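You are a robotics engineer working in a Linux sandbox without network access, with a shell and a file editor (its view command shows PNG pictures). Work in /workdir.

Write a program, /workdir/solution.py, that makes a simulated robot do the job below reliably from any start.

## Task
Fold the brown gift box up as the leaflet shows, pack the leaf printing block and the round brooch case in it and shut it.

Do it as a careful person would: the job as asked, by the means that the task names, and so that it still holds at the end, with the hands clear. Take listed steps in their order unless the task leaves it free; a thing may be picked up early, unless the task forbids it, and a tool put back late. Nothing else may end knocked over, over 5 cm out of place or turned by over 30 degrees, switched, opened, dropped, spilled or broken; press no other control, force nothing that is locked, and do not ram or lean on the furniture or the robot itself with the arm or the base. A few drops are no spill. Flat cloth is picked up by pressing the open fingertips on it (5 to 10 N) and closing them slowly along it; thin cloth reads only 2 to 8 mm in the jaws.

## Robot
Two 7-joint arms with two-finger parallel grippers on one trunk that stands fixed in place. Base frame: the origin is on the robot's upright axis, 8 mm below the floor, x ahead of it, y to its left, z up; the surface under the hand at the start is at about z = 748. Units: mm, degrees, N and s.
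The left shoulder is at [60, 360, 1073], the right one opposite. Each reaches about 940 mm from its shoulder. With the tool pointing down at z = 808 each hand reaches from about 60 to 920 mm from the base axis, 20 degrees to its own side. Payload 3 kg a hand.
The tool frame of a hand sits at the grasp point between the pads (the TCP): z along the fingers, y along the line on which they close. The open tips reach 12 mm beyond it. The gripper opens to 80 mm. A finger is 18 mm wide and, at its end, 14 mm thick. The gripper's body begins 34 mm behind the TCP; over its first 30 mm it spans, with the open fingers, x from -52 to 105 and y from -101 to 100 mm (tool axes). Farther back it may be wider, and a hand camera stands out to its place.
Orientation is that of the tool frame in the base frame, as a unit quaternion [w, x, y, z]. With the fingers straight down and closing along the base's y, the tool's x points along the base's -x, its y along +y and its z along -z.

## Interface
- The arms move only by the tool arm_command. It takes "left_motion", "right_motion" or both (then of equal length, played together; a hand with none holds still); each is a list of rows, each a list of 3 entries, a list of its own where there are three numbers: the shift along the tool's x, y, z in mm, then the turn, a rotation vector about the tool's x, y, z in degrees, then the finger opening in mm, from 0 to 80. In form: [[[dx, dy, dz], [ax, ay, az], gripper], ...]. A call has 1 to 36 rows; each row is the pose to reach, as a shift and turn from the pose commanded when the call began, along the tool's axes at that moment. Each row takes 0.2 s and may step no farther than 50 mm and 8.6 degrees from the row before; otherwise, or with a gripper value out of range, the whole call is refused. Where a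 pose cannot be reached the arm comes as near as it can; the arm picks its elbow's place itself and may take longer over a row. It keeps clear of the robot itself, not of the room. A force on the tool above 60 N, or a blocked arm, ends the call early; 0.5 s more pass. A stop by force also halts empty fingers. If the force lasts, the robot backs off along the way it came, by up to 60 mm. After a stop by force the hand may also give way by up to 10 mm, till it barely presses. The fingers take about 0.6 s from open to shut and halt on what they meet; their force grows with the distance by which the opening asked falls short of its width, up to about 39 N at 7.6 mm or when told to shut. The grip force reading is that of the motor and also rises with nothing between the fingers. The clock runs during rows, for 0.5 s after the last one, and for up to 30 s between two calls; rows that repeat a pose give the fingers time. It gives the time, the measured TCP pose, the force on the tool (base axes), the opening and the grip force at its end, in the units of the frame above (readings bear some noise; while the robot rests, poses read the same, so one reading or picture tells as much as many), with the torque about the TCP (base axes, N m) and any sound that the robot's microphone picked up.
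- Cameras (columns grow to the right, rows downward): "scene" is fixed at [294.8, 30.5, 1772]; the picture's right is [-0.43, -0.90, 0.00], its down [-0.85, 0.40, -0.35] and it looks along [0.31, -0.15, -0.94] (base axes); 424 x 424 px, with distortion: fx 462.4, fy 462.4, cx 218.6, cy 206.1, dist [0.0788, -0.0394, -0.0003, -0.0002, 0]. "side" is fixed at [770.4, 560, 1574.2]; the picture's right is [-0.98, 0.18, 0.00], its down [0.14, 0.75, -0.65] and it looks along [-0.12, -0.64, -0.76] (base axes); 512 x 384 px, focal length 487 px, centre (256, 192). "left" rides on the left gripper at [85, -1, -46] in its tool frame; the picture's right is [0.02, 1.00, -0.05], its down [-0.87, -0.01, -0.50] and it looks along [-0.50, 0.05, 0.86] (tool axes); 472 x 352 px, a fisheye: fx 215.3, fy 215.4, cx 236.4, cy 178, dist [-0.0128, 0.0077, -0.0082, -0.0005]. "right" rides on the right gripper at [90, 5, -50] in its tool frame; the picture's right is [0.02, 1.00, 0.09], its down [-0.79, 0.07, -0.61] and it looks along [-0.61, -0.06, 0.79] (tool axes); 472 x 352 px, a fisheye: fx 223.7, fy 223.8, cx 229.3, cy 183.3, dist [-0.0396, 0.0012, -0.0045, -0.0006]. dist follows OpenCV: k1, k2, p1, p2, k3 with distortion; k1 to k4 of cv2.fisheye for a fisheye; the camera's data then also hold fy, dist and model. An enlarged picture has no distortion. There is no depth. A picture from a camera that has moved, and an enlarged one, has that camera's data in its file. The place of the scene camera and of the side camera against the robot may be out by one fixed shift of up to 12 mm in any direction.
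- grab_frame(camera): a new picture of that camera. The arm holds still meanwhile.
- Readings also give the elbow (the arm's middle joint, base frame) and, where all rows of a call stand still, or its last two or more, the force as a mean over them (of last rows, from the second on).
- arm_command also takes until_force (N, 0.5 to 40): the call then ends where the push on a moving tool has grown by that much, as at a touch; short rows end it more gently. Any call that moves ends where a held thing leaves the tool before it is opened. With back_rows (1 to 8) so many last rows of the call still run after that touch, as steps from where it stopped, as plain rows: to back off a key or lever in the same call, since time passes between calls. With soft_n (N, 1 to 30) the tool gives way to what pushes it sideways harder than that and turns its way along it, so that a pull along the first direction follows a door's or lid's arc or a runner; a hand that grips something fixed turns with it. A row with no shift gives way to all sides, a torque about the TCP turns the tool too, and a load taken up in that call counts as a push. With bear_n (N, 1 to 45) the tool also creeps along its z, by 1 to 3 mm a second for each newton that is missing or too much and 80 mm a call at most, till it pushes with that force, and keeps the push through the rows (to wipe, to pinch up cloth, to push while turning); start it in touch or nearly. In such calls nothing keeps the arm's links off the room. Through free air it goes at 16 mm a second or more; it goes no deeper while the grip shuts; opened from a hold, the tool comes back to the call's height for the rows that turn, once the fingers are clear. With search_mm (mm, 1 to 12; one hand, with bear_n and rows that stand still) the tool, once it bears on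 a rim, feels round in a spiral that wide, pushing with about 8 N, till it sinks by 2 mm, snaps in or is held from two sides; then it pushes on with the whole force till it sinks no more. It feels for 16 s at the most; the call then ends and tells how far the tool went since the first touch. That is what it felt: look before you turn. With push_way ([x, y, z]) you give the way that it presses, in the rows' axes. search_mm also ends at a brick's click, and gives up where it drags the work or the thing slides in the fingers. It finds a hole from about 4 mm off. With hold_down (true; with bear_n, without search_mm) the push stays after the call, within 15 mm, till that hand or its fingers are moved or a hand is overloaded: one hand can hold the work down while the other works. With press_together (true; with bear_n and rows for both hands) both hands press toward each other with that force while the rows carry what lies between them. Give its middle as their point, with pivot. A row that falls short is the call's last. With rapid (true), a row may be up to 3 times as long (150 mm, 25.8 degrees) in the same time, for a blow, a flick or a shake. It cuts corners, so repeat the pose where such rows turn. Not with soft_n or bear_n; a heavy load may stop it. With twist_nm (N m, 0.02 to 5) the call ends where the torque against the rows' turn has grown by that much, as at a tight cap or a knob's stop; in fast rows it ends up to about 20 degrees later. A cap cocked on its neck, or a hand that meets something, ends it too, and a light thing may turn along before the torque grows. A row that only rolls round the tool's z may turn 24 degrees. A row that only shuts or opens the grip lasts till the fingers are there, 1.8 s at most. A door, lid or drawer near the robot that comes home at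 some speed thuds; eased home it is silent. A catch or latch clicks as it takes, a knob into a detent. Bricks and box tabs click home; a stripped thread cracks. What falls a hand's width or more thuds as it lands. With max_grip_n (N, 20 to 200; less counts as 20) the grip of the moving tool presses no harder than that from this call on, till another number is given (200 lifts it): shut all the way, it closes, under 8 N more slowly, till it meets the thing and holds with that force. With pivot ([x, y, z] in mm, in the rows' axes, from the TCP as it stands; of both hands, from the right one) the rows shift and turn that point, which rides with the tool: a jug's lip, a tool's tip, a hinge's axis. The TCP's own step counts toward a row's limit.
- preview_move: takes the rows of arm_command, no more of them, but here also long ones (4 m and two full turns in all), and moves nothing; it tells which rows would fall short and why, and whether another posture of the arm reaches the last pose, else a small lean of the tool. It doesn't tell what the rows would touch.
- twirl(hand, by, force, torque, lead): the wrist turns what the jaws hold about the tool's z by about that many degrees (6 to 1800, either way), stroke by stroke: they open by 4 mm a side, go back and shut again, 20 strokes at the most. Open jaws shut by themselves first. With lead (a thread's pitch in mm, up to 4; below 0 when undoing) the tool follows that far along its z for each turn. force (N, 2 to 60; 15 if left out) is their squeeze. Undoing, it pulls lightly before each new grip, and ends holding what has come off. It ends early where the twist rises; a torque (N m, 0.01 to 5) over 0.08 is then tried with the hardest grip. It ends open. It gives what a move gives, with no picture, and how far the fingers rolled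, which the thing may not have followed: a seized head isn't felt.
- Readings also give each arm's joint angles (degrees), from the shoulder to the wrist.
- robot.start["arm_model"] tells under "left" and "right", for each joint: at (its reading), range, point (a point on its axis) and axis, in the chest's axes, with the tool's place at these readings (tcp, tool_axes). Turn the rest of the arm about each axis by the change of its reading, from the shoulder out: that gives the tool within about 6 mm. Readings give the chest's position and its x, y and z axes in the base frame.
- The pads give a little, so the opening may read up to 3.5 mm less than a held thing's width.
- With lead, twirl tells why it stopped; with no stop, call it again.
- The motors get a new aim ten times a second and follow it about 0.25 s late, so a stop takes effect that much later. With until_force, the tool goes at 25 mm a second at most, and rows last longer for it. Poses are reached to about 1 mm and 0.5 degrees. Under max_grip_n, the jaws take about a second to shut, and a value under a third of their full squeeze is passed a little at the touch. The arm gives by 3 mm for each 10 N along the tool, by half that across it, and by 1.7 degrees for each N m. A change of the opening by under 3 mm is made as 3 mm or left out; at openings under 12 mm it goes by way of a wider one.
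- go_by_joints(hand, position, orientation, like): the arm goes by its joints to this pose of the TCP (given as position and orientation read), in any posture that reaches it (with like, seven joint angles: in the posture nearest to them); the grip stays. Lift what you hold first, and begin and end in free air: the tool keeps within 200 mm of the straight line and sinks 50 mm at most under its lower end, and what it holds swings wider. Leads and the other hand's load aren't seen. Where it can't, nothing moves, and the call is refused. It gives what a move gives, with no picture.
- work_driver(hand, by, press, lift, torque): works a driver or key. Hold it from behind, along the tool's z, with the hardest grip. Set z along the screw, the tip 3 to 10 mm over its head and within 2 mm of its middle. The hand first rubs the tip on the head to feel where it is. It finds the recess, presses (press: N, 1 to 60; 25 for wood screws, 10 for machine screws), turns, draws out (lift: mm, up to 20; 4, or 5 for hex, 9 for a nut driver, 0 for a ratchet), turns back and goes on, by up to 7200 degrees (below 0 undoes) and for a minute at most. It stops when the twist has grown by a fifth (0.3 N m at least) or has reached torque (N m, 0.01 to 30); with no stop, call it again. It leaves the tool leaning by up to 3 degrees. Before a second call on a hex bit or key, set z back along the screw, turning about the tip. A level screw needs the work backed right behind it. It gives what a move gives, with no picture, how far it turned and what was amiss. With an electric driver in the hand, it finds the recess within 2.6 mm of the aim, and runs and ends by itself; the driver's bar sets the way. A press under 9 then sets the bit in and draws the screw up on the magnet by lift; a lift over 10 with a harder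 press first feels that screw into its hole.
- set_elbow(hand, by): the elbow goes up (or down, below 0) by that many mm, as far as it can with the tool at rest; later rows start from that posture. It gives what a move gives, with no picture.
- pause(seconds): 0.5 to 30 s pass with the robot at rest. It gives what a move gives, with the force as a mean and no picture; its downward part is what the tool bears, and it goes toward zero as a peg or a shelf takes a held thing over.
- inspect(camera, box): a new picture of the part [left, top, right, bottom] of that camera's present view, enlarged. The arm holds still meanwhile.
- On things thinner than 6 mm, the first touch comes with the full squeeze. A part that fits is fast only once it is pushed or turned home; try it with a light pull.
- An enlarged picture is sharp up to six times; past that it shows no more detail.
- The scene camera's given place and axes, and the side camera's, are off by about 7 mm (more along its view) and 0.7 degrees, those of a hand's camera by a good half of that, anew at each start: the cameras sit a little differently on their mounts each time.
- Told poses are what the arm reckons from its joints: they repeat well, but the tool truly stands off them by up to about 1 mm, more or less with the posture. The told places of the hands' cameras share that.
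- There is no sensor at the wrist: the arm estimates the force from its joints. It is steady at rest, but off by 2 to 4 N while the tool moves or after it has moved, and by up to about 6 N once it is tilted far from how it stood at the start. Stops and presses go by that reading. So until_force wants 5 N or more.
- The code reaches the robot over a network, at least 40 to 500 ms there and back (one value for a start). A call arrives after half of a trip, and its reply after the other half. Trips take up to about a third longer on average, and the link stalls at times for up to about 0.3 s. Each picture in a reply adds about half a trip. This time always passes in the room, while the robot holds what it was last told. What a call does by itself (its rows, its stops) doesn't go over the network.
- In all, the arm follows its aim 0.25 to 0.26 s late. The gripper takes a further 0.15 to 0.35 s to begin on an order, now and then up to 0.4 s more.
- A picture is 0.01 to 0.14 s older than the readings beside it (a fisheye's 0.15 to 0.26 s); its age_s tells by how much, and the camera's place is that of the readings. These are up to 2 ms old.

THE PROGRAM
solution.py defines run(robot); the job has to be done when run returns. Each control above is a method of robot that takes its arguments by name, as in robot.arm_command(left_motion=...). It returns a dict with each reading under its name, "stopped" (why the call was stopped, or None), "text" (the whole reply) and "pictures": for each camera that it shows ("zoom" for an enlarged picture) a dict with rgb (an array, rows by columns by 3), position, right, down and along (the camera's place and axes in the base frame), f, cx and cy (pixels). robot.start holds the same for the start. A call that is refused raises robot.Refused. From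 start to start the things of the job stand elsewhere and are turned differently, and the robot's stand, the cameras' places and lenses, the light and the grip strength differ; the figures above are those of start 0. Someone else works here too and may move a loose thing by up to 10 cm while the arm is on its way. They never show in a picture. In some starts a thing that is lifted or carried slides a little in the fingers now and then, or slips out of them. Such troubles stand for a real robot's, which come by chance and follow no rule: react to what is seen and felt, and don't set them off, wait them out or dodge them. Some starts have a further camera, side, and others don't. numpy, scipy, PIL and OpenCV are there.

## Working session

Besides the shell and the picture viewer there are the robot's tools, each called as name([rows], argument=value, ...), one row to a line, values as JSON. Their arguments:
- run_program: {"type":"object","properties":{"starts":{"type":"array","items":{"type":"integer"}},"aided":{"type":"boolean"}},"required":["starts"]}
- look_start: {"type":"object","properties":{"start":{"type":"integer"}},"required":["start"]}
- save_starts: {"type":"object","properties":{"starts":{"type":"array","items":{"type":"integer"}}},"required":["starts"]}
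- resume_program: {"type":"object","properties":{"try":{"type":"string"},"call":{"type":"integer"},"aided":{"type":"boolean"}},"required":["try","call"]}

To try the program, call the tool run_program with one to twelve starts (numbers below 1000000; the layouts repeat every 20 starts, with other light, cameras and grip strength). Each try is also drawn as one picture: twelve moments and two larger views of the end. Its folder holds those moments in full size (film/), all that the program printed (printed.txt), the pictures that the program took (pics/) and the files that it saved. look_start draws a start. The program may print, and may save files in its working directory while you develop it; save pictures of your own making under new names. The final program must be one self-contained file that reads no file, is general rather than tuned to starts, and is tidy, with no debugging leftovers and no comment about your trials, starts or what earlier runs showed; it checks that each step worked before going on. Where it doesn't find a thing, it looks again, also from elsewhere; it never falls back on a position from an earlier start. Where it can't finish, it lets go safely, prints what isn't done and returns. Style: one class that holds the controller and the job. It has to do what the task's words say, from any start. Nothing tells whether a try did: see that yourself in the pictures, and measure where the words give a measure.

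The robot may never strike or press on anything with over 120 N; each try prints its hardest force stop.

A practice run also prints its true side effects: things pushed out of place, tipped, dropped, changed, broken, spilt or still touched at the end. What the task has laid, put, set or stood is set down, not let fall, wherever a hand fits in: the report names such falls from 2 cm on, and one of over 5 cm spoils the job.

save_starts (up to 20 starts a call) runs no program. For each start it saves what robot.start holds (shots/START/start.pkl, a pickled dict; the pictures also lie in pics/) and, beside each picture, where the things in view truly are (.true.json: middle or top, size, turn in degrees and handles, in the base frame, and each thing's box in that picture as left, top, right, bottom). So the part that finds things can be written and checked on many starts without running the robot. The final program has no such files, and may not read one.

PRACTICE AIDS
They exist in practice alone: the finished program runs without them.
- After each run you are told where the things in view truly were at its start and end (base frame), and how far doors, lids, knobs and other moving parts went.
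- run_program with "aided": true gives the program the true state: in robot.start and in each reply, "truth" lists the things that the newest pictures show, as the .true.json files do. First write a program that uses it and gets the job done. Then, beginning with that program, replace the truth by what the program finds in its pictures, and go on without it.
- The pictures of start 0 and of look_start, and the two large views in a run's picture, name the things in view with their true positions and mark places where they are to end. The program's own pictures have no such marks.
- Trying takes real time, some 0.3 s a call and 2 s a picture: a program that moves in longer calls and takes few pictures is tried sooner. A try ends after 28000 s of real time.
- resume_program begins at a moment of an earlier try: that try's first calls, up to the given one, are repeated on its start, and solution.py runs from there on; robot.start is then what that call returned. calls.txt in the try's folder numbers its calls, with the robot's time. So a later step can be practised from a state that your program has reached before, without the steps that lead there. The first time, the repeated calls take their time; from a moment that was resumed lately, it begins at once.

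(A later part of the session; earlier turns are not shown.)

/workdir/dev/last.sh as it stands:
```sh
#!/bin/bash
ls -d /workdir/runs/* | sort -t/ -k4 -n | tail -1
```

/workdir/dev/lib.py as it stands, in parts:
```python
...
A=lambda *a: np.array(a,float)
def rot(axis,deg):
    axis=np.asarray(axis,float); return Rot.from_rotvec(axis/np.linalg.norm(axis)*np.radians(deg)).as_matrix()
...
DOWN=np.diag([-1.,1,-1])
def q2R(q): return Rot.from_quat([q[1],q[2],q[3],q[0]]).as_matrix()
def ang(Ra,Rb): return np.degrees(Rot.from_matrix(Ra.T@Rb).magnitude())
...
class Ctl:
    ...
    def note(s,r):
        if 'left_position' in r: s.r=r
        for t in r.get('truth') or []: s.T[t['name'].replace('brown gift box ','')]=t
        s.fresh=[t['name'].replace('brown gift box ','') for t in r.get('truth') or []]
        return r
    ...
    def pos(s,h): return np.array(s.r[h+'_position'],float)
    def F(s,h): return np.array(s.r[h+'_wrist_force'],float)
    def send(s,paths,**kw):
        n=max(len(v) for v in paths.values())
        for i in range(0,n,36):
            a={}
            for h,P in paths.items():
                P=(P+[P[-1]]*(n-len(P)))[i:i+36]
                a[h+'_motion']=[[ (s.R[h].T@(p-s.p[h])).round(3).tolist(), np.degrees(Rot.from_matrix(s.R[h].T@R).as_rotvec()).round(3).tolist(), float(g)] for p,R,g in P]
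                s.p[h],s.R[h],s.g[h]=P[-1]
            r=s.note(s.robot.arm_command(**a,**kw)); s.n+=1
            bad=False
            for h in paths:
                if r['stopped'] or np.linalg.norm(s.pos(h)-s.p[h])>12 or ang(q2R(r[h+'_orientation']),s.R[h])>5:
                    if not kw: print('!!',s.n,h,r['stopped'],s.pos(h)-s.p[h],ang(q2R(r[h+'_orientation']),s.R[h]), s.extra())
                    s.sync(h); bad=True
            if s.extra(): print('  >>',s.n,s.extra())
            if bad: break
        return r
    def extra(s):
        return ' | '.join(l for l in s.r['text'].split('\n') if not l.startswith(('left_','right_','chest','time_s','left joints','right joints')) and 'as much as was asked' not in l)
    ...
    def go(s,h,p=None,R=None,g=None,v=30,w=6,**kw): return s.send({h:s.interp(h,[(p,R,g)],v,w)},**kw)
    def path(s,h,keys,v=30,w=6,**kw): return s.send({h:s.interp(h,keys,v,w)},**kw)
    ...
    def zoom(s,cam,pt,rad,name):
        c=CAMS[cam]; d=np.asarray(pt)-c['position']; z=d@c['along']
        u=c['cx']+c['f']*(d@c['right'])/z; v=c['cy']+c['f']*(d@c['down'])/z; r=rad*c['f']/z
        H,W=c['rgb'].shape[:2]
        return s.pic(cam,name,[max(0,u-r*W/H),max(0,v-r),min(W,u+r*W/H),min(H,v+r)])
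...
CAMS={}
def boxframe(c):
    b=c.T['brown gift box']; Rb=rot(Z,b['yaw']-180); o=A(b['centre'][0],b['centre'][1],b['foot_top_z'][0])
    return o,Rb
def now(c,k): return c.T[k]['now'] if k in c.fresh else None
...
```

```bash
cd /workdir; head -24 $(dev/last.sh)/printed.txt | cut -c1-220
```

```text
3 press right t 7.5 pos [ 601.8 -113.8  763.1] err [ 1.9  1.2 -2.4] F [-11.   -4.   33.5] w 80.0 0.0
!! 4 left None [ 41.4 100.9  49.2] 4.218627815172053 left hand out of reach, approached as far as the arm can: row 12 (row 12: the arm would meet the other arm; short by 30.0 mm and 1.0 degrees)
  >> 4 left hand out of reach, approached as far as the arm can: row 12 (row 12: the arm would meet the other arm; short by 30.0 mm and 1.0 degrees)
4 press right t 11.4 pos [ 602.2 -113.7  763.1] err [ 2.3  1.3 -2.4] F [-9.9 -3.3 33. ] w 80.0 0.0
!! 5 left None [ 33.1 102.6 108. ] 4.218627815172053 left hand out of reach, approached as far as the arm can: row 1 (row 1: the arm would meet the other arm; short by 25.0 mm and 1.0 degrees)
  >> 5 left hand out of reach, approached as far as the arm can: row 1 (row 1: the arm would meet the other arm; short by 25.0 mm and 1.0 degrees)
!! 6 left None [ 33.1 102.7 153. ] 0.0 left hand out of reach, approached as far as the arm can: row 1 (row 1: the arm would meet the other arm; short by 10.0 mm and 0.0 degrees)
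  >> 6 left hand out of reach, approached as far as the arm can: row 1 (row 1: the arm would meet the other arm; short by 10.0 mm and 0.0 degrees)
  >> 7 left hand out of reach, approached as far as the arm can: row 5 (row 5: the arm would meet the other arm; short by 4.0 mm and 0.0 degrees)
xface z 167.60000000000002
!! 8 left None [10.6 34.2 -0.1] 0.0 left hand out of reach, approached as far as the arm can: row 3 (row 3: the arm would meet the other arm; short by 3.0 mm and 0.0 degrees)
  >> 8 left hand out of reach, approached as far as the arm can: row 3 (row 3: the arm would meet the other arm; short by 3.0 mm and 0.0 degrees)
  >> 9 left hand out of reach, approached as far as the arm can: row 3 (row 3: the arm would meet the other arm; short by 3.0 mm and 0.0 degrees)
9 edge left t 17.5 pos [438.5  41.  916.1] err [0. 0. 0.] F [-0.3 -0.4  0.4] w 0.0 30.1
[-136.9  107.2  167.6]
0 [-0.2 -0.6  0.7] [-7.3 -5.1 32.7] [ 602.6 -113.4  763.4] 0.0 ([543.0, -98.0, 749.0], 165.0, 0)
5 [-0.5 -0.1  0.4] [-7.4 -4.8 34.9] [ 602.7 -113.4  763.4] 0.0 ([543.0, -98.0, 749.0], 165.0, 0)
10 [ 0.3 -0.6  0. ] [-7.1 -4.9 34.7] [ 602.8 -113.4  763.4] -0.0 ([543.0, -98.0, 749.0], 165.0, 0)
  >> 13 left hand out of reach, approached as far as the arm can: row 6 (row 6: the arm would meet the other arm; short by 4.0 mm and 0.0 degrees)
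20 [-0.1 -0.3  0.4] [-6.6 -4.6 34. ] [ 602.9 -113.3  763.4] -0.0 ([543.0, -98.0, 749.0], 165.0, 0)
-0.0
!! 16 left None [ 6.8 50.  70.3] 2.801536707298004 left hand out of reach, approached as far as the arm can: row 4 (row 4: the arm would meet the other arm; short by 8.0 mm and 0.0 degrees)
  >> 16 left hand out of reach, approached as far as the arm can: row 4 (row 4: the arm would meet the other arm; short by 8.0 mm and 0.0 degrees)
!! 17 left None [  7.1  49.6 114.5] 0.11462946943939185 left hand out of reach, approached as far as the arm can: row 1 (row 1: the arm would meet the other arm; short by 8.0 mm and 0.0 degrees)
```

```bash
cd /workdir; python3 - <<'EOF'
s=open('dev/lib.py').read()
s=s.replace("""                    if not kw: print('!!',s.n,h,r['stopped'],s.pos(h)-s.p[h],ang(q2R(r[h+'_orientation']),s.R[h]), s.extra())
""","""                    if not kw: raise SystemError(f"{s.n} {h} {r['stopped']} {s.pos(h)-s.p[h]} {ang(q2R(r[h+'_orientation']),s.R[h]):.1f} {s.extra()}")
""")
open('dev/lib.py','w').write(s)
EOF
cat > dev/e2.py <<'EOF'
def run(robot):
    c=Ctl(robot); CAMS.update(robot.start['pictures'])
    z0=boxframe(c)[0][2]+.3
    def B(*p):
        o,Rb=boxframe(c); o[2]=z0; return o+Rb@A(*p)
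    o,Rb=boxframe(c)
    def log(t): print(c.n,t,'L',Rb.T@(c.pos('left')-o),Rb.T@c.F('left'),'R',Rb.T@(c.pos('right')-o),Rb.T@c.F('right'),Rb.T@(B(0,0,0)-o),[now(c,k) for k in ('front wall','wall top','inner wall')])
    Rr=Rb@DOWN
    c.go('right',B(0,-100,80),Rr,60)
    c.go('right',B(0,-100,17),Rr,60)
    c.go('left',B(0,215,120),Rb@DOWN,0)
    c.go('left',B(0,215,20)); c.go('left',B(0,215,12.3),v=3);log('')
    c.go('left',B(0,199,12.3),v=2);log('free')
    c.go('left',c.p['left']+Rb@A(0,-5,0),v=1);log('free')
    c.go('right',c.p['right']-A(0,0,7),v=2); log('press')
    for i in range(3): c.go('left',c.p['left']+Rb@A(0,-2,0),v=1);log('push')
    c.note(robot.pause(seconds=3)); log('pause')
    c.go('right',c.p['right']-A(0,0,7),v=2); log('press')
    for i in range(3): c.go('left',c.p['left']+Rb@A(0,-2,0),v=1);log('push')
    c.note(robot.pause(seconds=3)); log('pause')
    c.go('left',c.p['left']+Rb@A(0,-6,0),v=1,until_force=7);log('push until')
    for i in range(4): c.go('left',c.p['left']+Rb@A(0,-2,3),v=1);log('lift')
EOF
cat dev/lib.py dev/e2.py > solution.py
```

```text
(no output)
```

run_program(starts=[4], aided=true)

```text
start 4: the program crashed; ended at 24 s after 13 calls; force stops 0; side effects: gift box is still touched; gift box inner is still touched; gift box back is still touched; gift box lid is still touched; picture: runs/008_start4/film.png
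truly, at the start (base frame, mm): brown gift box middle [436.0, -230.0, 736.0], turned -172.0 degrees; leaf printing block middle [464.0, 168.0, 755.0], turned -127.0 degrees; brown gift box inside top [436.0, -232.0, 737.0], turned -172.0 degrees; round brooch case middle [418.0, 233.0, 755.0], turned 130.0 degrees; brown gift box left side middle [536.0, -216.0, 736.0], turned to -0.0 degrees (shut 90.0, open 0.0); brown gift box left back ear middle [551.0, -320.0, 736.0], turned to 0.0 degrees (shut 90.0, open 0.0); gift box leaflet middle [773.0, -202.0, 867.0], turned -98.0 degrees; brown gift box back wall middle [451.0, -335.0, 736.0], turned to -0.0 degrees (shut 90.0, open 0.0); brown gift box left front ear middle [520.0, -109.0, 736.0], turned to -0.0 degrees (shut 90.0, open 0.0); goods board middle [431.0, 209.0, 741.0], turned -151.0 degrees; brown gift box front wall middle [420.0, -125.0, 736.0], turned to -0.0 degrees (shut 90.0, open 0.0); brown gift box left lid wing middle [556.0, -425.0, 736.0], turned to 0.0 degrees (shut 90.0, open 0.0); brown gift box wall top middle [416.0, -98.0, 736.0], turned to -0.0 degrees (shut 90.0, open 0.0); brown gift box right side middle [336.0, -245.0, 736.0], turned to -0.0 degrees (shut 90.0, open 0.0); brown gift box lid middle [466.0, -435.0, 736.0], turned to 0.0 degrees (shut 90.0, open 0.0); brown gift box right back ear middle [351.0, -350.0, 736.0], turned to 0.0 degrees (shut 90.0, open 0.0)
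truly, at the end (base frame, mm): brown gift box middle [436.0, -233.0, 736.0], turned -172.0 degrees; leaf printing block middle [464.0, 168.0, 755.0], turned -127.0 degrees; brown gift box inside top [436.0, -235.0, 737.0], turned -172.0 degrees; round brooch case middle [418.0, 233.0, 755.0], turned 130.0 degrees; brown gift box back wall middle [451.0, -338.0, 736.0], turned to -0.0 degrees (shut 90.0, open 0.0); brown gift box inner wall middle [412.0, -73.0, 736.0], turned to 0.0 degrees (shut 90.0, open 0.0); brown gift box wall top middle [416.0, -100.0, 736.0], turned to -0.0 degrees (shut 90.0, open 0.0); brown gift box front wall middle [420.0, -128.0, 736.0], turned to -0.0 degrees (shut 90.0, open 0.0); brown gift box right back ear middle [352.0, -353.0, 736.0], turned to 0.0 degrees (shut 90.0, open 0.0); brown gift box left back ear middle [551.0, -323.0, 736.0], turned to 0.0 degrees (shut 90.0, open 0.0); brown gift box lid middle [466.0, -438.0, 736.0], turned to 0.0 degrees (shut 90.0, open 0.0); brown gift box left front ear middle [520.0, -112.0, 736.0], turned to 0.0 degrees (shut 90.0, open 0.0); brown gift box right front ear middle [320.0, -142.0, 736.0], turned to 0.0 degrees (shut 90.0, open 0.0); brown gift box right side middle [336.0, -248.0, 736.0], turned to 0.0 degrees (shut 90.0, open 0.0); brown gift box left side middle [536.0, -218.0, 736.0], turned to 0.0 degrees (shut 90.0, open 0.0); brown gift box right lid wing middle [377.0, -455.0, 736.0], turned to 0.0 degrees (shut 90.0, open 0.0)
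truly, parts that move: brown gift box left side turns from 90 (shut) to 0 (open) degrees: -0 at the start, -0 to -0 on the way, 0 at the end; brown gift box left back ear turns from 90 (shut) to 0 (open) degrees: 0 at the start, 0 to 0 on the way, 0 at the end; brown gift box back wall turns from 90 (shut) to 0 (open) degrees: -0 at the start, -0 to -0 on the way, -0 at the end; brown gift box left front ear turns from 90 (shut) to 0 (open) degrees: -0 at the start, -0 to -0 on the way, 0 at the end; brown gift box front wall turns from 90 (shut) to 0 (open) degrees: -0 at the start, -0 to -0 on the way, -0 at the end; brown gift box left lid wing turns from 90 (shut) to 0 (open) degrees: 0 at the start, 0 to 0 on the way, 0 at the end; brown gift box wall top turns from 90 (shut) to 0 (open) degrees: -0 at the start, -0 to -0 on the way, -0 at the end; brown gift box right side turns from 90 (shut) to 0 (open) degrees: -0 at the start, -0 to -0 on the way, 0 at the end
5  L [ -0.3 215.4  12.9] [-1.1 -0.5  1. ] R [  0.1 -99.8  17.1] [-0.5  0.1  0.9] [0.  0.  0.3] [-0.0, -0.0, 0.0]
6 free L [ -0.5 198.9  12.9] [ 0.1  1.3 -0.6] R [  0.1 -99.8  17.1] [-0.4 -0.2  0.7] [0.  0.  0.3] [-0.0, -0.0, 0.0]
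7 free L [ -0.2 194.6  13.1] [0.5 1.  1.3] R [  0.1 -99.8  17.1] [-0.5  0.1  0.8] [-0.4 -3.   0.3] [0.0, -0.0, -0.0]
8 press L [ -0.5 194.8  13.1] [0.1 0.3 0.6] R [   0.1 -100.1   15.6] [-5.6 -0.2 17.5] [-0.4 -3.   0.3] [0.0, -0.0, -0.0]
9 push L [ -0.5 194.4  12.9] [0.5 5.  0.8] R [   0.1 -100.1   15.6] [-5.5 -0.4 17.8] [-0.4 -3.   0.3] [0.0, -0.0, -0.0]
10 push L [ -0.4 194.1  12.9] [-0.4  8.6  2.3] R [   0.1 -100.1   15.6] [-5.4 -0.5 17.6] [-0.4 -3.   0.3] [0.0, -0.0, -0.0]
11 push L [ -0.4 193.7  13.2] [-0.2 14.3  4.2] R [   0.1 -100.1   15.6] [-5.2 -0.7 17.3] [-0.4 -3.   0.3] [0.0, -0.0, -0.0]
11 pause L [ -0.4 193.7  13.2] [-0.2 14.1  4.1] R [   0.1 -100.1   15.6] [-5.5 -0.8 17.3] [-0.4 -3.   0.3] [0.0, -0.0, 0.0]
Traceback (most recent call last):
  File "solution.py", line 98, in run
    c.go('right',c.p['right']-A(0,0,7),v=2); log('press')
    ~~~~^^^^^^^^^^^^^^^^^^^^^^^^^^^^^^^^^^^
  File "solution.py", line 57, in go
    def go(s,h,p=None,R=None,g=None,v=30,w=6,**kw): return s.send({h:s.interp(h,[(p,R,g)],v,w)},**kw)
                                                           ~~~~~~^^^^^^^^^^^^^^^^^^^^^^^^^^^^^^^^^^^^
  File "solution.py", line 41, in send
    if not kw: raise SystemError(f"{s.n} {h} {r['stopped']} {s.pos(h)-s.p[h]} {ang(q2R(r[h+'_orientation']),s.R[h]):.1f} {s.extra()}")
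               ^^^^^^^^^^^^^^^^^^^^^^^^^^^^^^^^^^^^^^^^^^^^^^^^^^^^^^^^^^^^^^^^^^^^^^^^^^^^^^^^^^^^^^^^^^^^^^^^^^^^^^^^^^^^^^^^^^^^^^^
SystemError: 12 right None [ 0.1 -0.1 12.2] 0.2
```

```bash
cd /workdir; head -8 $(dev/last.sh)/printed.txt | cut -c1-220
```

```text
5  L [ -0.3 215.4  12.9] [-1.1 -0.5  1. ] R [  0.1 -99.8  17.1] [-0.5  0.1  0.9] [0.  0.  0.3] [-0.0, -0.0, 0.0]
6 free L [ -0.5 198.9  12.9] [ 0.1  1.3 -0.6] R [  0.1 -99.8  17.1] [-0.4 -0.2  0.7] [0.  0.  0.3] [-0.0, -0.0, 0.0]
7 free L [ -0.2 194.6  13.1] [0.5 1.  1.3] R [  0.1 -99.8  17.1] [-0.5  0.1  0.8] [-0.4 -3.   0.3] [0.0, -0.0, -0.0]
8 press L [ -0.5 194.8  13.1] [0.1 0.3 0.6] R [   0.1 -100.1   15.6] [-5.6 -0.2 17.5] [-0.4 -3.   0.3] [0.0, -0.0, -0.0]
9 push L [ -0.5 194.4  12.9] [0.5 5.  0.8] R [   0.1 -100.1   15.6] [-5.5 -0.4 17.8] [-0.4 -3.   0.3] [0.0, -0.0, -0.0]
10 push L [ -0.4 194.1  12.9] [-0.4  8.6  2.3] R [   0.1 -100.1   15.6] [-5.4 -0.5 17.6] [-0.4 -3.   0.3] [0.0, -0.0, -0.0]
11 push L [ -0.4 193.7  13.2] [-0.2 14.3  4.2] R [   0.1 -100.1   15.6] [-5.2 -0.7 17.3] [-0.4 -3.   0.3] [0.0, -0.0, -0.0]
11 pause L [ -0.4 193.7  13.2] [-0.2 14.1  4.1] R [   0.1 -100.1   15.6] [-5.5 -0.8 17.3] [-0.4 -3.   0.3] [0.0, -0.0, 0.0]
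```

```bash
cd /workdir; sed -i 's/s.p\[h\])>12 or/s.p[h])>20 or/' dev/lib.py
cat > dev/e2.py <<'EOF'
def run(robot):
    c=Ctl(robot); CAMS.update(robot.start['pictures'])
    z0=boxframe(c)[0][2]+.3
    def B(*p):
        o,Rb=boxframe(c); o[2]=z0; return o+Rb@A(*p)
    o,Rb=boxframe(c)
    def log(t): print(c.n,t,'L',Rb.T@(c.pos('left')-o),Rb.T@c.F('left'),'R',Rb.T@c.F('right'),(Rb.T@(B(0,0,0)-o))[:2],[now(c,k) for k in ('front wall','wall top','inner wall')])
    Rr=Rb@DOWN
    c.go('right',B(0,-100,80),Rr,60)
    c.go('right',B(0,-100,17),Rr,60)
    c.go('right',B(0,-100,6),v=2)
    c.go('left',B(0,215,120),Rb@DOWN,0)
    for name,Rl,g,off,dz in (('yface',DOWN,0,14,12.2),('xface',rot(Z,-90)@DOWN,0,9,12.2),('xface_out',rot(X,-5)@rot(Z,-90)@DOWN,0,10,12.7),('yface_out',rot(X,-4)@DOWN,0,15,13.1),('pad',rot(X,-3)@DOWN,80,-39.4,15.0)):
        Rl=Rb@Rl
        c.go('left',B(0,192+off,60),Rl,g)
        c.go('left',B(0,192+off,dz),v=6)
        c.go('left',B(0,184+off-4,dz),v=1); log(name)
        for i in range(4): c.go('left',c.p['left']+Rb@A(0,-.3-i*.7,2+2*i),v=1);log(' lift')
        c.go('left',c.p['left']+Rb@A(0,20,0)); log(' off')
        c.go('left',c.p['left']+Rb@A(0,0,40))
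        if sum(now(c,k) or 0 for k in ('front wall','wall top','inner wall'))>5: break
EOF
cat dev/lib.py dev/e2.py > solution.py
```

```text
(no output)
```

run_program(starts=[4], aided=true)

```text
start 4: the program ran to its end; ended at 98 s after 49 calls; force stops 0; side effects: gift box is still touched; gift box back is still touched; gift box lid is still touched; picture: runs/009_start4/film.png
truly, at the start (base frame, mm): brown gift box middle [436.0, -230.0, 736.0], turned -172.0 degrees; leaf printing block middle [464.0, 168.0, 755.0], turned -127.0 degrees; brown gift box inside top [436.0, -232.0, 737.0], turned -172.0 degrees; round brooch case middle [418.0, 233.0, 755.0], turned 130.0 degrees; brown gift box left side middle [536.0, -216.0, 736.0], turned to -0.0 degrees (shut 90.0, open 0.0); brown gift box left back ear middle [551.0, -320.0, 736.0], turned to 0.0 degrees (shut 90.0, open 0.0); gift box leaflet middle [773.0, -202.0, 867.0], turned -98.0 degrees; brown gift box back wall middle [451.0, -335.0, 736.0], turned to -0.0 degrees (shut 90.0, open 0.0); brown gift box left front ear middle [520.0, -109.0, 736.0], turned to -0.0 degrees (shut 90.0, open 0.0); goods board middle [431.0, 209.0, 741.0], turned -151.0 degrees; brown gift box front wall middle [420.0, -125.0, 736.0], turned to -0.0 degrees (shut 90.0, open 0.0); brown gift box left lid wing middle [556.0, -425.0, 736.0], turned to 0.0 degrees (shut 90.0, open 0.0); brown gift box wall top middle [416.0, -98.0, 736.0], turned to -0.0 degrees (shut 90.0, open 0.0); brown gift box right side middle [336.0, -245.0, 736.0], turned to -0.0 degrees (shut 90.0, open 0.0); brown gift box lid middle [466.0, -435.0, 736.0], turned to 0.0 degrees (shut 90.0, open 0.0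); brown gift box right back ear middle [351.0, -350.0, 736.0], turned to 0.0 degrees (shut 90.0, open 0.0)
truly, at the end (base frame, mm): brown gift box middle [436.0, -230.0, 736.0], turned -172.0 degrees; leaf printing block middle [464.0, 168.0, 755.0], turned -127.0 degrees; brown gift box inside top [436.0, -232.0, 737.0], turned -172.0 degrees; round brooch case middle [418.0, 233.0, 755.0], turned 130.0 degrees; brown gift box back wall middle [452.0, -336.0, 736.0], turned to -0.0 degrees (shut 90.0, open 0.0); brown gift box inner wall middle [413.0, -70.0, 736.0], turned to 0.6 degrees (shut 90.0, open 0.0); brown gift box wall top middle [417.0, -98.0, 736.0], turned to 0.4 degrees (shut 90.0, open 0.0); brown gift box front wall middle [421.0, -125.0, 736.0], turned to -0.0 degrees (shut 90.0, open 0.0); brown gift box right back ear middle [352.0, -350.0, 736.0], turned to 0.0 degrees (shut 90.0, open 0.0); brown gift box left back ear middle [551.0, -320.0, 736.0], turned to 0.0 degrees (shut 90.0, open 0.0); brown gift box lid middle [466.0, -436.0, 736.0], turned to 0.0 degrees (shut 90.0, open 0.0); brown gift box left front ear middle [521.0, -109.0, 736.0], turned to -0.0 degrees (shut 90.0, open 0.0); brown gift box right front ear middle [321.0, -139.0, 736.0], turned to -0.0 degrees (shut 90.0, open 0.0); brown gift box right side middle [336.0, -245.0, 736.0], turned to 0.0 degrees (shut 90.0, open 0.0); brown gift box left side middle [536.0, -216.0, 736.0], turned to 0.0 degrees (shut 90.0, open 0.0); brown gift box right lid wing middle [377.0, -452.0, 736.0], turned to 0.0 degrees (shut 90.0, open 0.0)
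truly, parts that move: brown gift box left side turns from 90 (shut) to 0 (open) degrees: -0 at the start, -0 to -0 on the way, 0 at the end; brown gift box left back ear turns from 90 (shut) to 0 (open) degrees: 0 at the start, 0 to 0 on the way, 0 at the end; brown gift box back wall turns from 90 (shut) to 0 (open) degrees: -0 at the start, -0 to -0 on the way, -0 at the end; brown gift box left front ear turns from 90 (shut) to 0 (open) degrees: -0 at the start, -0 to -0 on the way, -0 at the end; brown gift box front wall turns from 90 (shut) to 0 (open) degrees: -0 at the start, -0 to 3.1 on the way, -0 at the end; brown gift box left lid wing turns from 90 (shut) to 0 (open) degrees: 0 at the start, 0 to 0 on the way, 0 at the end; brown gift box wall top turns from 90 (shut) to 0 (open) degrees: -0 at the start, -0 to 11.7 on the way, 0.4 at the end; brown gift box right side turns from 90 (shut) to 0 (open) degrees: -0 at the start, -0 to -0 on the way, 0 at the end
[0. 0.] [1.7, 0.7, 0.5]
10  lift L [ -0.3 195.9  22.9] [-0.3 10.1 -0.9] R [-8.1 -0.7 25.2] [0. 0.] [3.1, 2.8, 2.3]
11  lift L [ -0.1 193.5  31.8] [ 1.2 13.3  1.4] R [-7.9 -0.8 25.1] [0. 0.] [2.1, 8.9, 8.7]
12  off L [ -0.1 208.4  33.3] [-0.5 -1.   1.1] R [-8.   0.2 25.5] [0. 0.] [-0.0, 0.4, 0.6]
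16 xface L [  0.2 192.5  12.8] [-3.  11.3  2.8] R [-7.7 -0.6 25. ] [0. 0.] [-0.0, 0.3, 0.5]
17  lift L [  0.2 192.6  13.4] [-1.4 12.3 -1. ] R [-7.6 -0.5 24.9] [0. 0.] [0.3, 0.3, 0.5]
18  lift L [  0.4 192.9  16.7] [-0.6 10.6  0. ] R [-7.9 -0.7 25.2] [0. 0.] [2.1, 0.6, 0.5]
19  lift L [  0.4 191.5  23.1] [-1.9 14.8  0.4] R [-7.8 -1.  25.4] [0. 0.] [2.7, 4.1, 3.8]
20  lift L [  0.4 189.1  31.6] [-1.3 13.9  1. ] R [-7.4 -1.2 24.8] [0. 0.] [-0.0, 11.7, 11.8]
21  off L [ -0.1 203.7  33.1] [-0.1 -0.3 -0.1] R [-7.  -0.  23.9] [0. 0.] [-0.0, 0.4, 0.6]
25 xface_out L [  0.7 193.7  13.5] [-0.5 10.4  3.2] R [-7.5 -1.  24.7] [0. 0.] [-0.0, 0.3, 0.4]
26  lift L [  0.6 193.8  13.8] [-1.4 12.3 -0.3] R [-7.4 -0.9 24.9] [0. 0.] [0.1, 0.3, 0.4]
27  lift L [ -0.1 188.3  19.2] [-0.1 -0.4  0. ] R [-7.9 -0.3 25.8] [0. 0.] [-0.0, 0.4, 0.5]
28  lift L [  0.6 186.6  25.7] [-0.4 -0.7 -0.7] R [-7.5 -0.4 25.3] [0. 0.] [-0.0, 0.4, 0.5]
29  lift L [  0.6 184.5  33.4] [-0.8  0.4 -0.1] R [-7.6 -0.5 25. ] [0. 0.] [-0.0, 0.4, 0.5]
30  off L [ -0.5 204.3  33.7] [-0.4 -2.8  1.1] R [-7.9 -0.4 26. ] [0. 0.] [-0.0, 0.4, 0.5]
34 yface_out L [ -0.2 197.7  13.4] [-1.2  8.4  3.1] R [-7.1 -0.5 24.9] [0. 0.] [-0.0, 0.1, 0.4]
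35  lift L [ -0.1 197.8  14.9] [ 0.1  7.5 -0.1] R [-7.1 -0.5 24.7] [0. 0.] [0.7, 0.1, 0.4]
36  lift L [ -0.1 196.9  18. ] [-1.4 10.9 -1. ] R [-7.3 -0.6 25. ] [0. 0.] [1.7, 1.2, 1.0]
37  lift L [  0.1 195.8  24.7] [-0.4 11.4  0.3] R [-7.3 -0.9 24.7] [0. 0.] [2.0, 4.7, 4.4]
38  lift L [ -0.3 193.5  33. ] [-0.4 10.6  1.1] R [-7.1 -0.8 24.9] [0. 0.] [2.0, 9.7, 9.5]
39  off L [ -0.2 209.1  34. ] [ 0.6 -1.1  0.6] R [-8.1 -0.6 25.6] [0. 0.] [-0.0, 0.4, 0.6]
43 pad L [ -0.4 144.6  15.2] [-0.   9.2  2.1] R [-7.2 -0.8 24.8] [0. 0.] [-0.0, 0.3, 0.4]
44  lift L [ -0.4 144.5  15.5] [-1.5 10.5 -0.1] R [-6.9 -0.7 24.6] [0. 0.] [0.2, 0.3, 0.4]
45  lift L [ -0.5 144.   19.4] [-0.9 13.1  0.5] R [-6.9 -0.9 24.8] [0. 0.] [2.3, 0.5, 0.4]
46  lift L [ -0.1 143.5  24.9] [-0.7 13.8 -0.7] R [-7.1 -1.1 24.7] [0. 0.] [2.7, 3.6, 3.2]
47  lift L [ -0.  140.6  34. ] [-1.1 15.5  1.7] R [-6.7 -1.2 24.7] [0. 0.] [-0.0, 11.5, 11.6]
48  off L [ -0.3 155.3  35.5] [-0.1 -1.3  0.6] R [-6.4 -0.3 24.2] [0. 0.] [-0.0, 0.4, 0.6]
```

```bash
cd /workdir; head -14 $(dev/last.sh)/printed.txt | cut -c1-220
```

```text
7 yface L [ -0.2 197.   12.7] [-2.1  6.3  1.2] R [-7.9 -0.5 25.3] [0. 0.] [-0.0, -0.0, -0.0]
8  lift L [ -0.4 197.2  14. ] [-1.   9.  -0.4] R [-8.2 -0.2 25.8] [0. 0.] [0.6, -0.0, -0.0]
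9  lift L [ -0.2 196.9  17.1] [-0.7  7.7 -0.6] R [-7.9 -0.4 25.1] [0. 0.] [1.7, 0.7, 0.5]
10  lift L [ -0.3 195.9  22.9] [-0.3 10.1 -0.9] R [-8.1 -0.7 25.2] [0. 0.] [3.1, 2.8, 2.3]
11  lift L [ -0.1 193.5  31.8] [ 1.2 13.3  1.4] R [-7.9 -0.8 25.1] [0. 0.] [2.1, 8.9, 8.7]
12  off L [ -0.1 208.4  33.3] [-0.5 -1.   1.1] R [-8.   0.2 25.5] [0. 0.] [-0.0, 0.4, 0.6]
16 xface L [  0.2 192.5  12.8] [-3.  11.3  2.8] R [-7.7 -0.6 25. ] [0. 0.] [-0.0, 0.3, 0.5]
17  lift L [  0.2 192.6  13.4] [-1.4 12.3 -1. ] R [-7.6 -0.5 24.9] [0. 0.] [0.3, 0.3, 0.5]
18  lift L [  0.4 192.9  16.7] [-0.6 10.6  0. ] R [-7.9 -0.7 25.2] [0. 0.] [2.1, 0.6, 0.5]
19  lift L [  0.4 191.5  23.1] [-1.9 14.8  0.4] R [-7.8 -1.  25.4] [0. 0.] [2.7, 4.1, 3.8]
20  lift L [  0.4 189.1  31.6] [-1.3 13.9  1. ] R [-7.4 -1.2 24.8] [0. 0.] [-0.0, 11.7, 11.8]
21  off L [ -0.1 203.7  33.1] [-0.1 -0.3 -0.1] R [-7.  -0.  23.9] [0. 0.] [-0.0, 0.4, 0.6]
25 xface_out L [  0.7 193.7  13.5] [-0.5 10.4  3.2] R [-7.5 -1.  24.7] [0. 0.] [-0.0, 0.3, 0.4]
26  lift L [  0.6 193.8  13.8] [-1.4 12.3 -0.3] R [-7.4 -0.9 24.9] [0. 0.] [0.1, 0.3, 0.4]
```

```bash
cd /workdir; cat > dev/e3.py <<'EOF'
def run(robot):
    c=Ctl(robot); CAMS.update(robot.start['pictures'])
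    z0=boxframe(c)[0][2]+.3
    def B(*p):
        o,Rb=boxframe(c); o[2]=z0; return o+Rb@A(*p)
    o,Rb=boxframe(c)
    def log(t): print(c.n,t,'L',Rb.T@(c.pos('left')-o),Rb.T@c.F('left'),(Rb.T@(B(0,0,0)-o))[:2],[now(c,k) for k in ('right side',)])
    Rr=Rb@rot(X,20)@rot(Z,90)@DOWN
    c.go('right',B(0,-170,80),Rr,60)
    c.go('right',B(0,-170,20),Rr,60)
    c.go('right',B(0,-170,5),v=2)
    c.go('left',B(-145,0,120),Rb@DOWN,0)
    c.go('left',B(-145,0,20)); c.go('left',B(-142,0,12.2),v=2)
    def P(a,push,d):
        a=np.radians(a)
        if a<=np.pi/2: return B(-76.5-49.5*np.cos(a)-1.5*np.sin(a)-9+push,0,max(12.2,12.2+1.5+49.5*np.sin(a)-1.5*np.cos(a)-d))
        r=49.5-d
        return B(-76.5-r*np.cos(a)-1.5*np.sin(a)-9+push,0,12.2+1.5+r*np.sin(a)-1.5*np.cos(a))
    c.go('left',P(0,4,0),v=1); log('edge')
    a0=0
    for a in (10,20,30,35,40,45):
        c.path('left',[(P(b,4,0),) for b in np.linspace(a0,a,4)[1:]]); log(a); a0=a
    c.go('left',c.p['left']+Rb@A(-30,0,0),v=5); log('off')
    for a in (60,75,90,105,120,135,150,165):
        a0=now(c,'right side')
        if a0<8: break
        c.go('left',P(a0,-6,8),v=10)
        c.path('left',[(P(b,3*np.clip((70-b)/30,0,1),8),) for b in np.linspace(a0,a,int((a-a0)/5)+2)]); log(a)
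        c.path('left',[(P(b,0,8),) for b in np.linspace(a,min(a,90)-5,5)]+[(B(-150,0,55),)],v=15); x=now(c,'right side')
        c.note(robot.pause(seconds=5)); print('   rest',x,now(c,'right side'))
    c.zoom('side',B(0,0,0),200,'a')
EOF
cat dev/lib.py dev/e3.py > solution.py
```

```text
(no output)
```

run_program(starts=[4], aided=true)

```text
start 4: the program ran to its end; ended at 30 s after 15 calls; force stops 0; side effects: gift box lid is still touched; picture: runs/010_start4/film.png
truly, at the start (base frame, mm): brown gift box middle [436.0, -230.0, 736.0], turned -172.0 degrees; leaf printing block middle [464.0, 168.0, 755.0], turned -127.0 degrees; brown gift box inside top [436.0, -232.0, 737.0], turned -172.0 degrees; round brooch case middle [418.0, 233.0, 755.0], turned 130.0 degrees; brown gift box left side middle [536.0, -216.0, 736.0], turned to -0.0 degrees (shut 90.0, open 0.0); brown gift box left back ear middle [551.0, -320.0, 736.0], turned to 0.0 degrees (shut 90.0, open 0.0); gift box leaflet middle [773.0, -202.0, 867.0], turned -98.0 degrees; brown gift box back wall middle [451.0, -335.0, 736.0], turned to -0.0 degrees (shut 90.0, open 0.0); brown gift box left front ear middle [520.0, -109.0, 736.0], turned to -0.0 degrees (shut 90.0, open 0.0); goods board middle [431.0, 209.0, 741.0], turned -151.0 degrees; brown gift box front wall middle [420.0, -125.0, 736.0], turned to -0.0 degrees (shut 90.0, open 0.0); brown gift box left lid wing middle [556.0, -425.0, 736.0], turned to 0.0 degrees (shut 90.0, open 0.0); brown gift box wall top middle [416.0, -98.0, 736.0], turned to -0.0 degrees (shut 90.0, open 0.0); brown gift box right side middle [336.0, -245.0, 736.0], turned to -0.0 degrees (shut 90.0, open 0.0); brown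 gift box lid middle [466.0, -435.0, 736.0], turned to 0.0 degrees (shut 90.0, open 0.0); brown gift box right back ear middle [351.0, -350.0, 736.0], turned to 0.0 degrees (shut 90.0, open 0.0)
truly, at the end (base frame, mm): brown gift box middle [437.0, -230.0, 736.0], turned -172.0 degrees; leaf printing block middle [464.0, 168.0, 755.0], turned -127.0 degrees; brown gift box inside top [437.0, -232.0, 738.0], turned -172.0 degrees; round brooch case middle [418.0, 233.0, 755.0], turned 130.0 degrees; brown gift box lid middle [466.0, -435.0, 736.0], turned to 0.2 degrees (shut 90.0, open 0.0); brown gift box back wall middle [452.0, -335.0, 736.0], turned to -0.2 degrees (shut 90.0, open 0.0); brown gift box right side middle [337.0, -245.0, 736.0], turned to 0.9 degrees (shut 90.0, open 0.0); brown gift box right lid wing middle [377.0, -451.0, 736.0], turned to 0.1 degrees (shut 90.0, open 0.0); brown gift box left lid wing middle [557.0, -426.0, 736.0], turned to 0.1 degrees (shut 90.0, open 0.0); brown gift box right back ear middle [352.0, -349.0, 737.0], turned to 0.5 degrees (shut 90.0, open 0.0); brown gift box left back ear middle [552.0, -321.0, 736.0], turned to 0.7 degrees (shut 90.0, open 0.0); brown gift box right front ear middle [322.0, -138.0, 736.0], turned to -0.1 degrees (shut 90.0, open 0.0); brown gift box lid flap middle [480.0, -531.0, 736.0], turned to 0.0 degrees (shut 90.0, open 0.0); brown gift box front wall middle [422.0, -125.0, 736.0], turned to 0.1 degrees (shut 90.0, open 0.0); brown gift box left side middle [537.0, -216.0, 736.0], turned to -0.0 degrees (shut 90.0, open 0.0); brown gift box wall top middle [418.0, -97.0, 736.0], turned to -0.1 degrees (shut 90.0, open 0.0)
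truly, parts that move: brown gift box left side turns from 90 (shut) to 0 (open) degrees: -0 at the start, -0 to -0 on the way, -0 at the end; brown gift box left back ear turns from 90 (shut) to 0 (open) degrees: 0 at the start, 0 to 0.7 on the way, 0.7 at the end; brown gift box back wall turns from 90 (shut) to 0 (open) degrees: -0 at the start, -0.2 to -0 on the way, -0.2 at the end; brown gift box left front ear turns from 90 (shut) to 0 (open) degrees: -0 at the start, -0 to -0 on the way, -0 at the end; brown gift box front wall turns from 90 (shut) to 0 (open) degrees: -0 at the start, -0 to 0.1 on the way, 0.1 at the end; brown gift box left lid wing turns from 90 (shut) to 0 (open) degrees: 0 at the start, 0 to 0.1 on the way, 0.1 at the end; brown gift box wall top turns from 90 (shut) to 0 (open) degrees: -0 at the start, -0.1 to -0 on the way, -0.1 at the end; brown gift box right side turns from 90 (shut) to 0 (open) degrees: -0 at the start, -0 to 2.5 on the way, 0.9 at the end
7 edge L [-134.3   -0.1   13.2] [-6.5 -0.7  0.4] [0. 0.] [0.0]
8 10 L [-134.3   -0.1   20.7] [-8.  -0.1 -1.8] [0. 0.] [2.5]
9 20 L [-128.6    0.4   29. ] [ 0.3 -0.5  0.3] [ 1.  -0.1] [0.9]
10 30 L [-125.2    0.    37.4] [-0.5  1.  -0.8] [ 1.  -0.1] [0.9]
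11 35 L [-123.2    0.    40.9] [ 0.5 -0.6 -1.1] [ 1.  -0.1] [0.9]
12 40 L [-119.7    0.4   44.3] [-1.5 -0.8  0.6] [ 1.  -0.1] [0.9]
13 45 L [-117.8    0.3   47.4] [0.  0.1 0.3] [ 1.  -0.1] [0.9]
14 off L [-147.3    0.1   47.8] [-0.1 -0.6  1.5] [ 1.  -0.1] [0.9]
```

```bash
cd /workdir; sed -i 's/rot(X,20)@rot(Z,90)/rot(X,35)@rot(Z,90)/; s/B(0,-170,\([0-9]*\)),Rr,60/B(55,-65,\1),Rr,0/; s/B(0,-170,5)/B(55,-65,5)/' dev/e3.py; cat dev/lib.py dev/e3.py > solution.py
```

```text
(no output)
```

run_program(starts=[4], aided=true)

```text
start 4: the program ran to its end; ended at 29 s after 15 calls; force stops 0; side effects: gift box is still touched; gift box lid is still touched; picture: runs/011_start4/film.png
truly, at the start (base frame, mm): brown gift box middle [436.0, -230.0, 736.0], turned -172.0 degrees; leaf printing block middle [464.0, 168.0, 755.0], turned -127.0 degrees; brown gift box inside top [436.0, -232.0, 737.0], turned -172.0 degrees; round brooch case middle [418.0, 233.0, 755.0], turned 130.0 degrees; brown gift box left side middle [536.0, -216.0, 736.0], turned to -0.0 degrees (shut 90.0, open 0.0); brown gift box left back ear middle [551.0, -320.0, 736.0], turned to 0.0 degrees (shut 90.0, open 0.0); gift box leaflet middle [773.0, -202.0, 867.0], turned -98.0 degrees; brown gift box back wall middle [451.0, -335.0, 736.0], turned to -0.0 degrees (shut 90.0, open 0.0); brown gift box left front ear middle [520.0, -109.0, 736.0], turned to -0.0 degrees (shut 90.0, open 0.0); goods board middle [431.0, 209.0, 741.0], turned -151.0 degrees; brown gift box front wall middle [420.0, -125.0, 736.0], turned to -0.0 degrees (shut 90.0, open 0.0); brown gift box left lid wing middle [556.0, -425.0, 736.0], turned to 0.0 degrees (shut 90.0,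 open 0.0); brown gift box wall top middle [416.0, -98.0, 736.0], turned to -0.0 degrees (shut 90.0, open 0.0); brown gift box right side middle [336.0, -245.0, 736.0], turned to -0.0 degrees (shut 90.0, open 0.0); brown gift box lid middle [466.0, -435.0, 736.0], turned to 0.0 degrees (shut 90.0, open 0.0); brown gift box right back ear middle [351.0, -350.0, 736.0], turned to 0.0 degrees (shut 90.0, open 0.0)
truly, at the end (base frame, mm): brown gift box middle [437.0, -231.0, 736.0], turned -171.0 degrees; leaf printing block middle [464.0, 168.0, 755.0], turned -127.0 degrees; brown gift box inside top [437.0, -232.0, 737.0], turned -171.0 degrees; round brooch case middle [418.0, 233.0, 755.0], turned 130.0 degrees; brown gift box left back ear middle [553.0, -320.0, 736.0], turned to 0.0 degrees (shut 90.0, open 0.0); brown gift box right side middle [337.0, -246.0, 737.0], turned to 1.3 degrees (shut 90.0, open 0.0); brown gift box back wall middle [453.0, -336.0, 736.0], turned to 0.0 degrees (shut 90.0, open 0.0); brown gift box left side middle [537.0, -216.0, 736.0], turned to 0.0 degrees (shut 90.0, open 0.0); brown gift box right back ear middle [353.0, -350.0, 737.0], turned to 0.0 degrees (shut 90.0, open 0.0); brown gift box right front ear middle [321.0, -140.0, 737.0], turned to -0.0 degrees (shut 90.0, open 0.0); brown gift box left lid wing middle [558.0, -425.0, 736.0], turned to 0.0 degrees (shut 90.0, open 0.0); brown gift box lid middle [468.0, -436.0, 736.0], turned to -0.0 degrees (shut 90.0, open 0.0); brown gift box left front ear middle [521.0, -109.0, 736.0], turned to -0.0 degrees (shut 90.0, open 0.0); brown gift box front wall middle [421.0, -126.0, 736.0], turned to -0.0 degrees (shut 90.0, open 0.0); brown gift box wall top middle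 [417.0, -98.0, 736.0], turned to -0.0 degrees (shut 90.0, open 0.0); brown gift box right lid wing middle [379.0, -452.0, 736.0], turned to -0.0 degrees (shut 90.0, open 0.0)
truly, parts that move: brown gift box left side turns from 90 (shut) to 0 (open) degrees: -0 at the start, -0 to -0 on the way, 0 at the end; brown gift box left back ear turns from 90 (shut) to 0 (open) degrees: 0 at the start, 0 to 0 on the way, 0 at the end; brown gift box back wall turns from 90 (shut) to 0 (open) degrees: -0 at the start, -0 to -0 on the way, 0 at the end; brown gift box left front ear turns from 90 (shut) to 0 (open) degrees: -0 at the start, -0 to -0 on the way, -0 at the end; brown gift box front wall turns from 90 (shut) to 0 (open) degrees: -0 at the start, -0 to -0 on the way, -0 at the end; brown gift box left lid wing turns from 90 (shut) to 0 (open) degrees: 0 at the start, 0 to 0 on the way, 0 at the end; brown gift box wall top turns from 90 (shut) to 0 (open) degrees: -0 at the start, -0 to -0 on the way, -0 at the end; brown gift box right side turns from 90 (shut) to 0 (open) degrees: -0 at the start, -0 to 1.3 on the way, 1.3 at the end
7 edge L [-133.7   -1.7   13.5] [-4.6  1.   2.5] [-0.1 -1. ] [-0.0]
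8 10 L [-131.4   -2.3   22. ] [0.2 0.3 0. ] [ 0.9 -1.1] [1.3]
9 20 L [-129.    -2.8   29.7] [-0.2  1.2 -0.5] [ 0.9 -1.1] [1.3]
10 30 L [-124.8   -3.    37.5] [ 0.2 -0.4  0. ] [ 0.9 -1.1] [1.3]
11 35 L [-122.7   -3.    41.2] [ 0.2  0.5 -0.6] [ 0.9 -1.1] [1.3]
12 40 L [-120.4   -2.9   45. ] [-1.1 -0.9 -0.7] [ 0.9 -1.1] [1.3]
13 45 L [-117.7   -3.4   48.2] [-2.2 -1.4 -0.2] [ 0.9 -1.1] [1.3]
14 off L [-147.5   -3.1   48. ] [-0.4 -1.4 -0.4] [ 0.9 -1.1] [1.3]
```

```bash
cd /workdir; cat > dev/e3.py <<'EOF'
def run(robot):
    c=Ctl(robot); CAMS.update(robot.start['pictures'])
    z0=boxframe(c)[0][2]+.3
    def B(*p):
        o,Rb=boxframe(c); o[2]=z0; return o+Rb@A(*p)
    o,Rb=boxframe(c)
    def log(t): print(c.n,t,'L',Rb.T@(c.pos('left')-o),Rb.T@c.F('left'),(Rb.T@(B(0,0,0)-o))[:2],[now(c,k) for k in ('right side',)])
    Rr=Rb@rot(X,15)@rot(Y,15)@rot(Z,90)@DOWN
    c.go('right',B(55,-65,80),Rr,0)
    c.go('right',B(55,-65,22),Rr,0)
    c.go('right',B(55,-65,9),v=2)
    c.go('left',B(-150,20,120),Rb@rot(X,-15)@rot(Z,-90)@DOWN,0)
    c.go('left',B(-150,20,20)); c.go('left',B(-146,20,12),v=2)
    def P(a,push,d):
        a=np.radians(a)
        if a<=np.pi/2: return B(-76.5-49.5*np.cos(a)-1.5*np.sin(a)-14+push,20,max(12,12+1.5+49.5*np.sin(a)-1.5*np.cos(a)-d))
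        r=49.5-d
        return B(-76.5-r*np.cos(a)-1.5*np.sin(a)-14+push,20,12+1.5+r*np.sin(a)-1.5*np.cos(a))
    c.go('left',P(0,5,0),v=1); log('edge')
    a0=0
    for a in (3,10,20,30,35,40,45):
        c.path('left',[(P(b,5,0),) for b in np.linspace(a0,a,4)[1:]]); log(a); a0=a
    c.go('left',c.p['left']+Rb@A(-30,0,0),v=5); log('off')
    for a in (60,75,90,105,120,135,150,165):
        a0=now(c,'right side')
        if a0<8: break
        c.go('left',P(a0,-6,8),v=10)
        c.path('left',[(P(b,3*np.clip((70-b)/30,0,1),8),) for b in np.linspace(a0,a,int((a-a0)/5)+2)]); log(a)
        c.path('left',[(P(b,0,8),) for b in np.linspace(a,min(a,90)-5,5)]+[(B(-150,20,55),)],v=15); x=now(c,'right side')
        c.note(robot.pause(seconds=5)); print('   rest',x,now(c,'right side'))
    c.zoom('side',B(0,0,0),200,'a')
EOF
cat dev/lib.py dev/e3.py > solution.py
```

```text
(no output)
```

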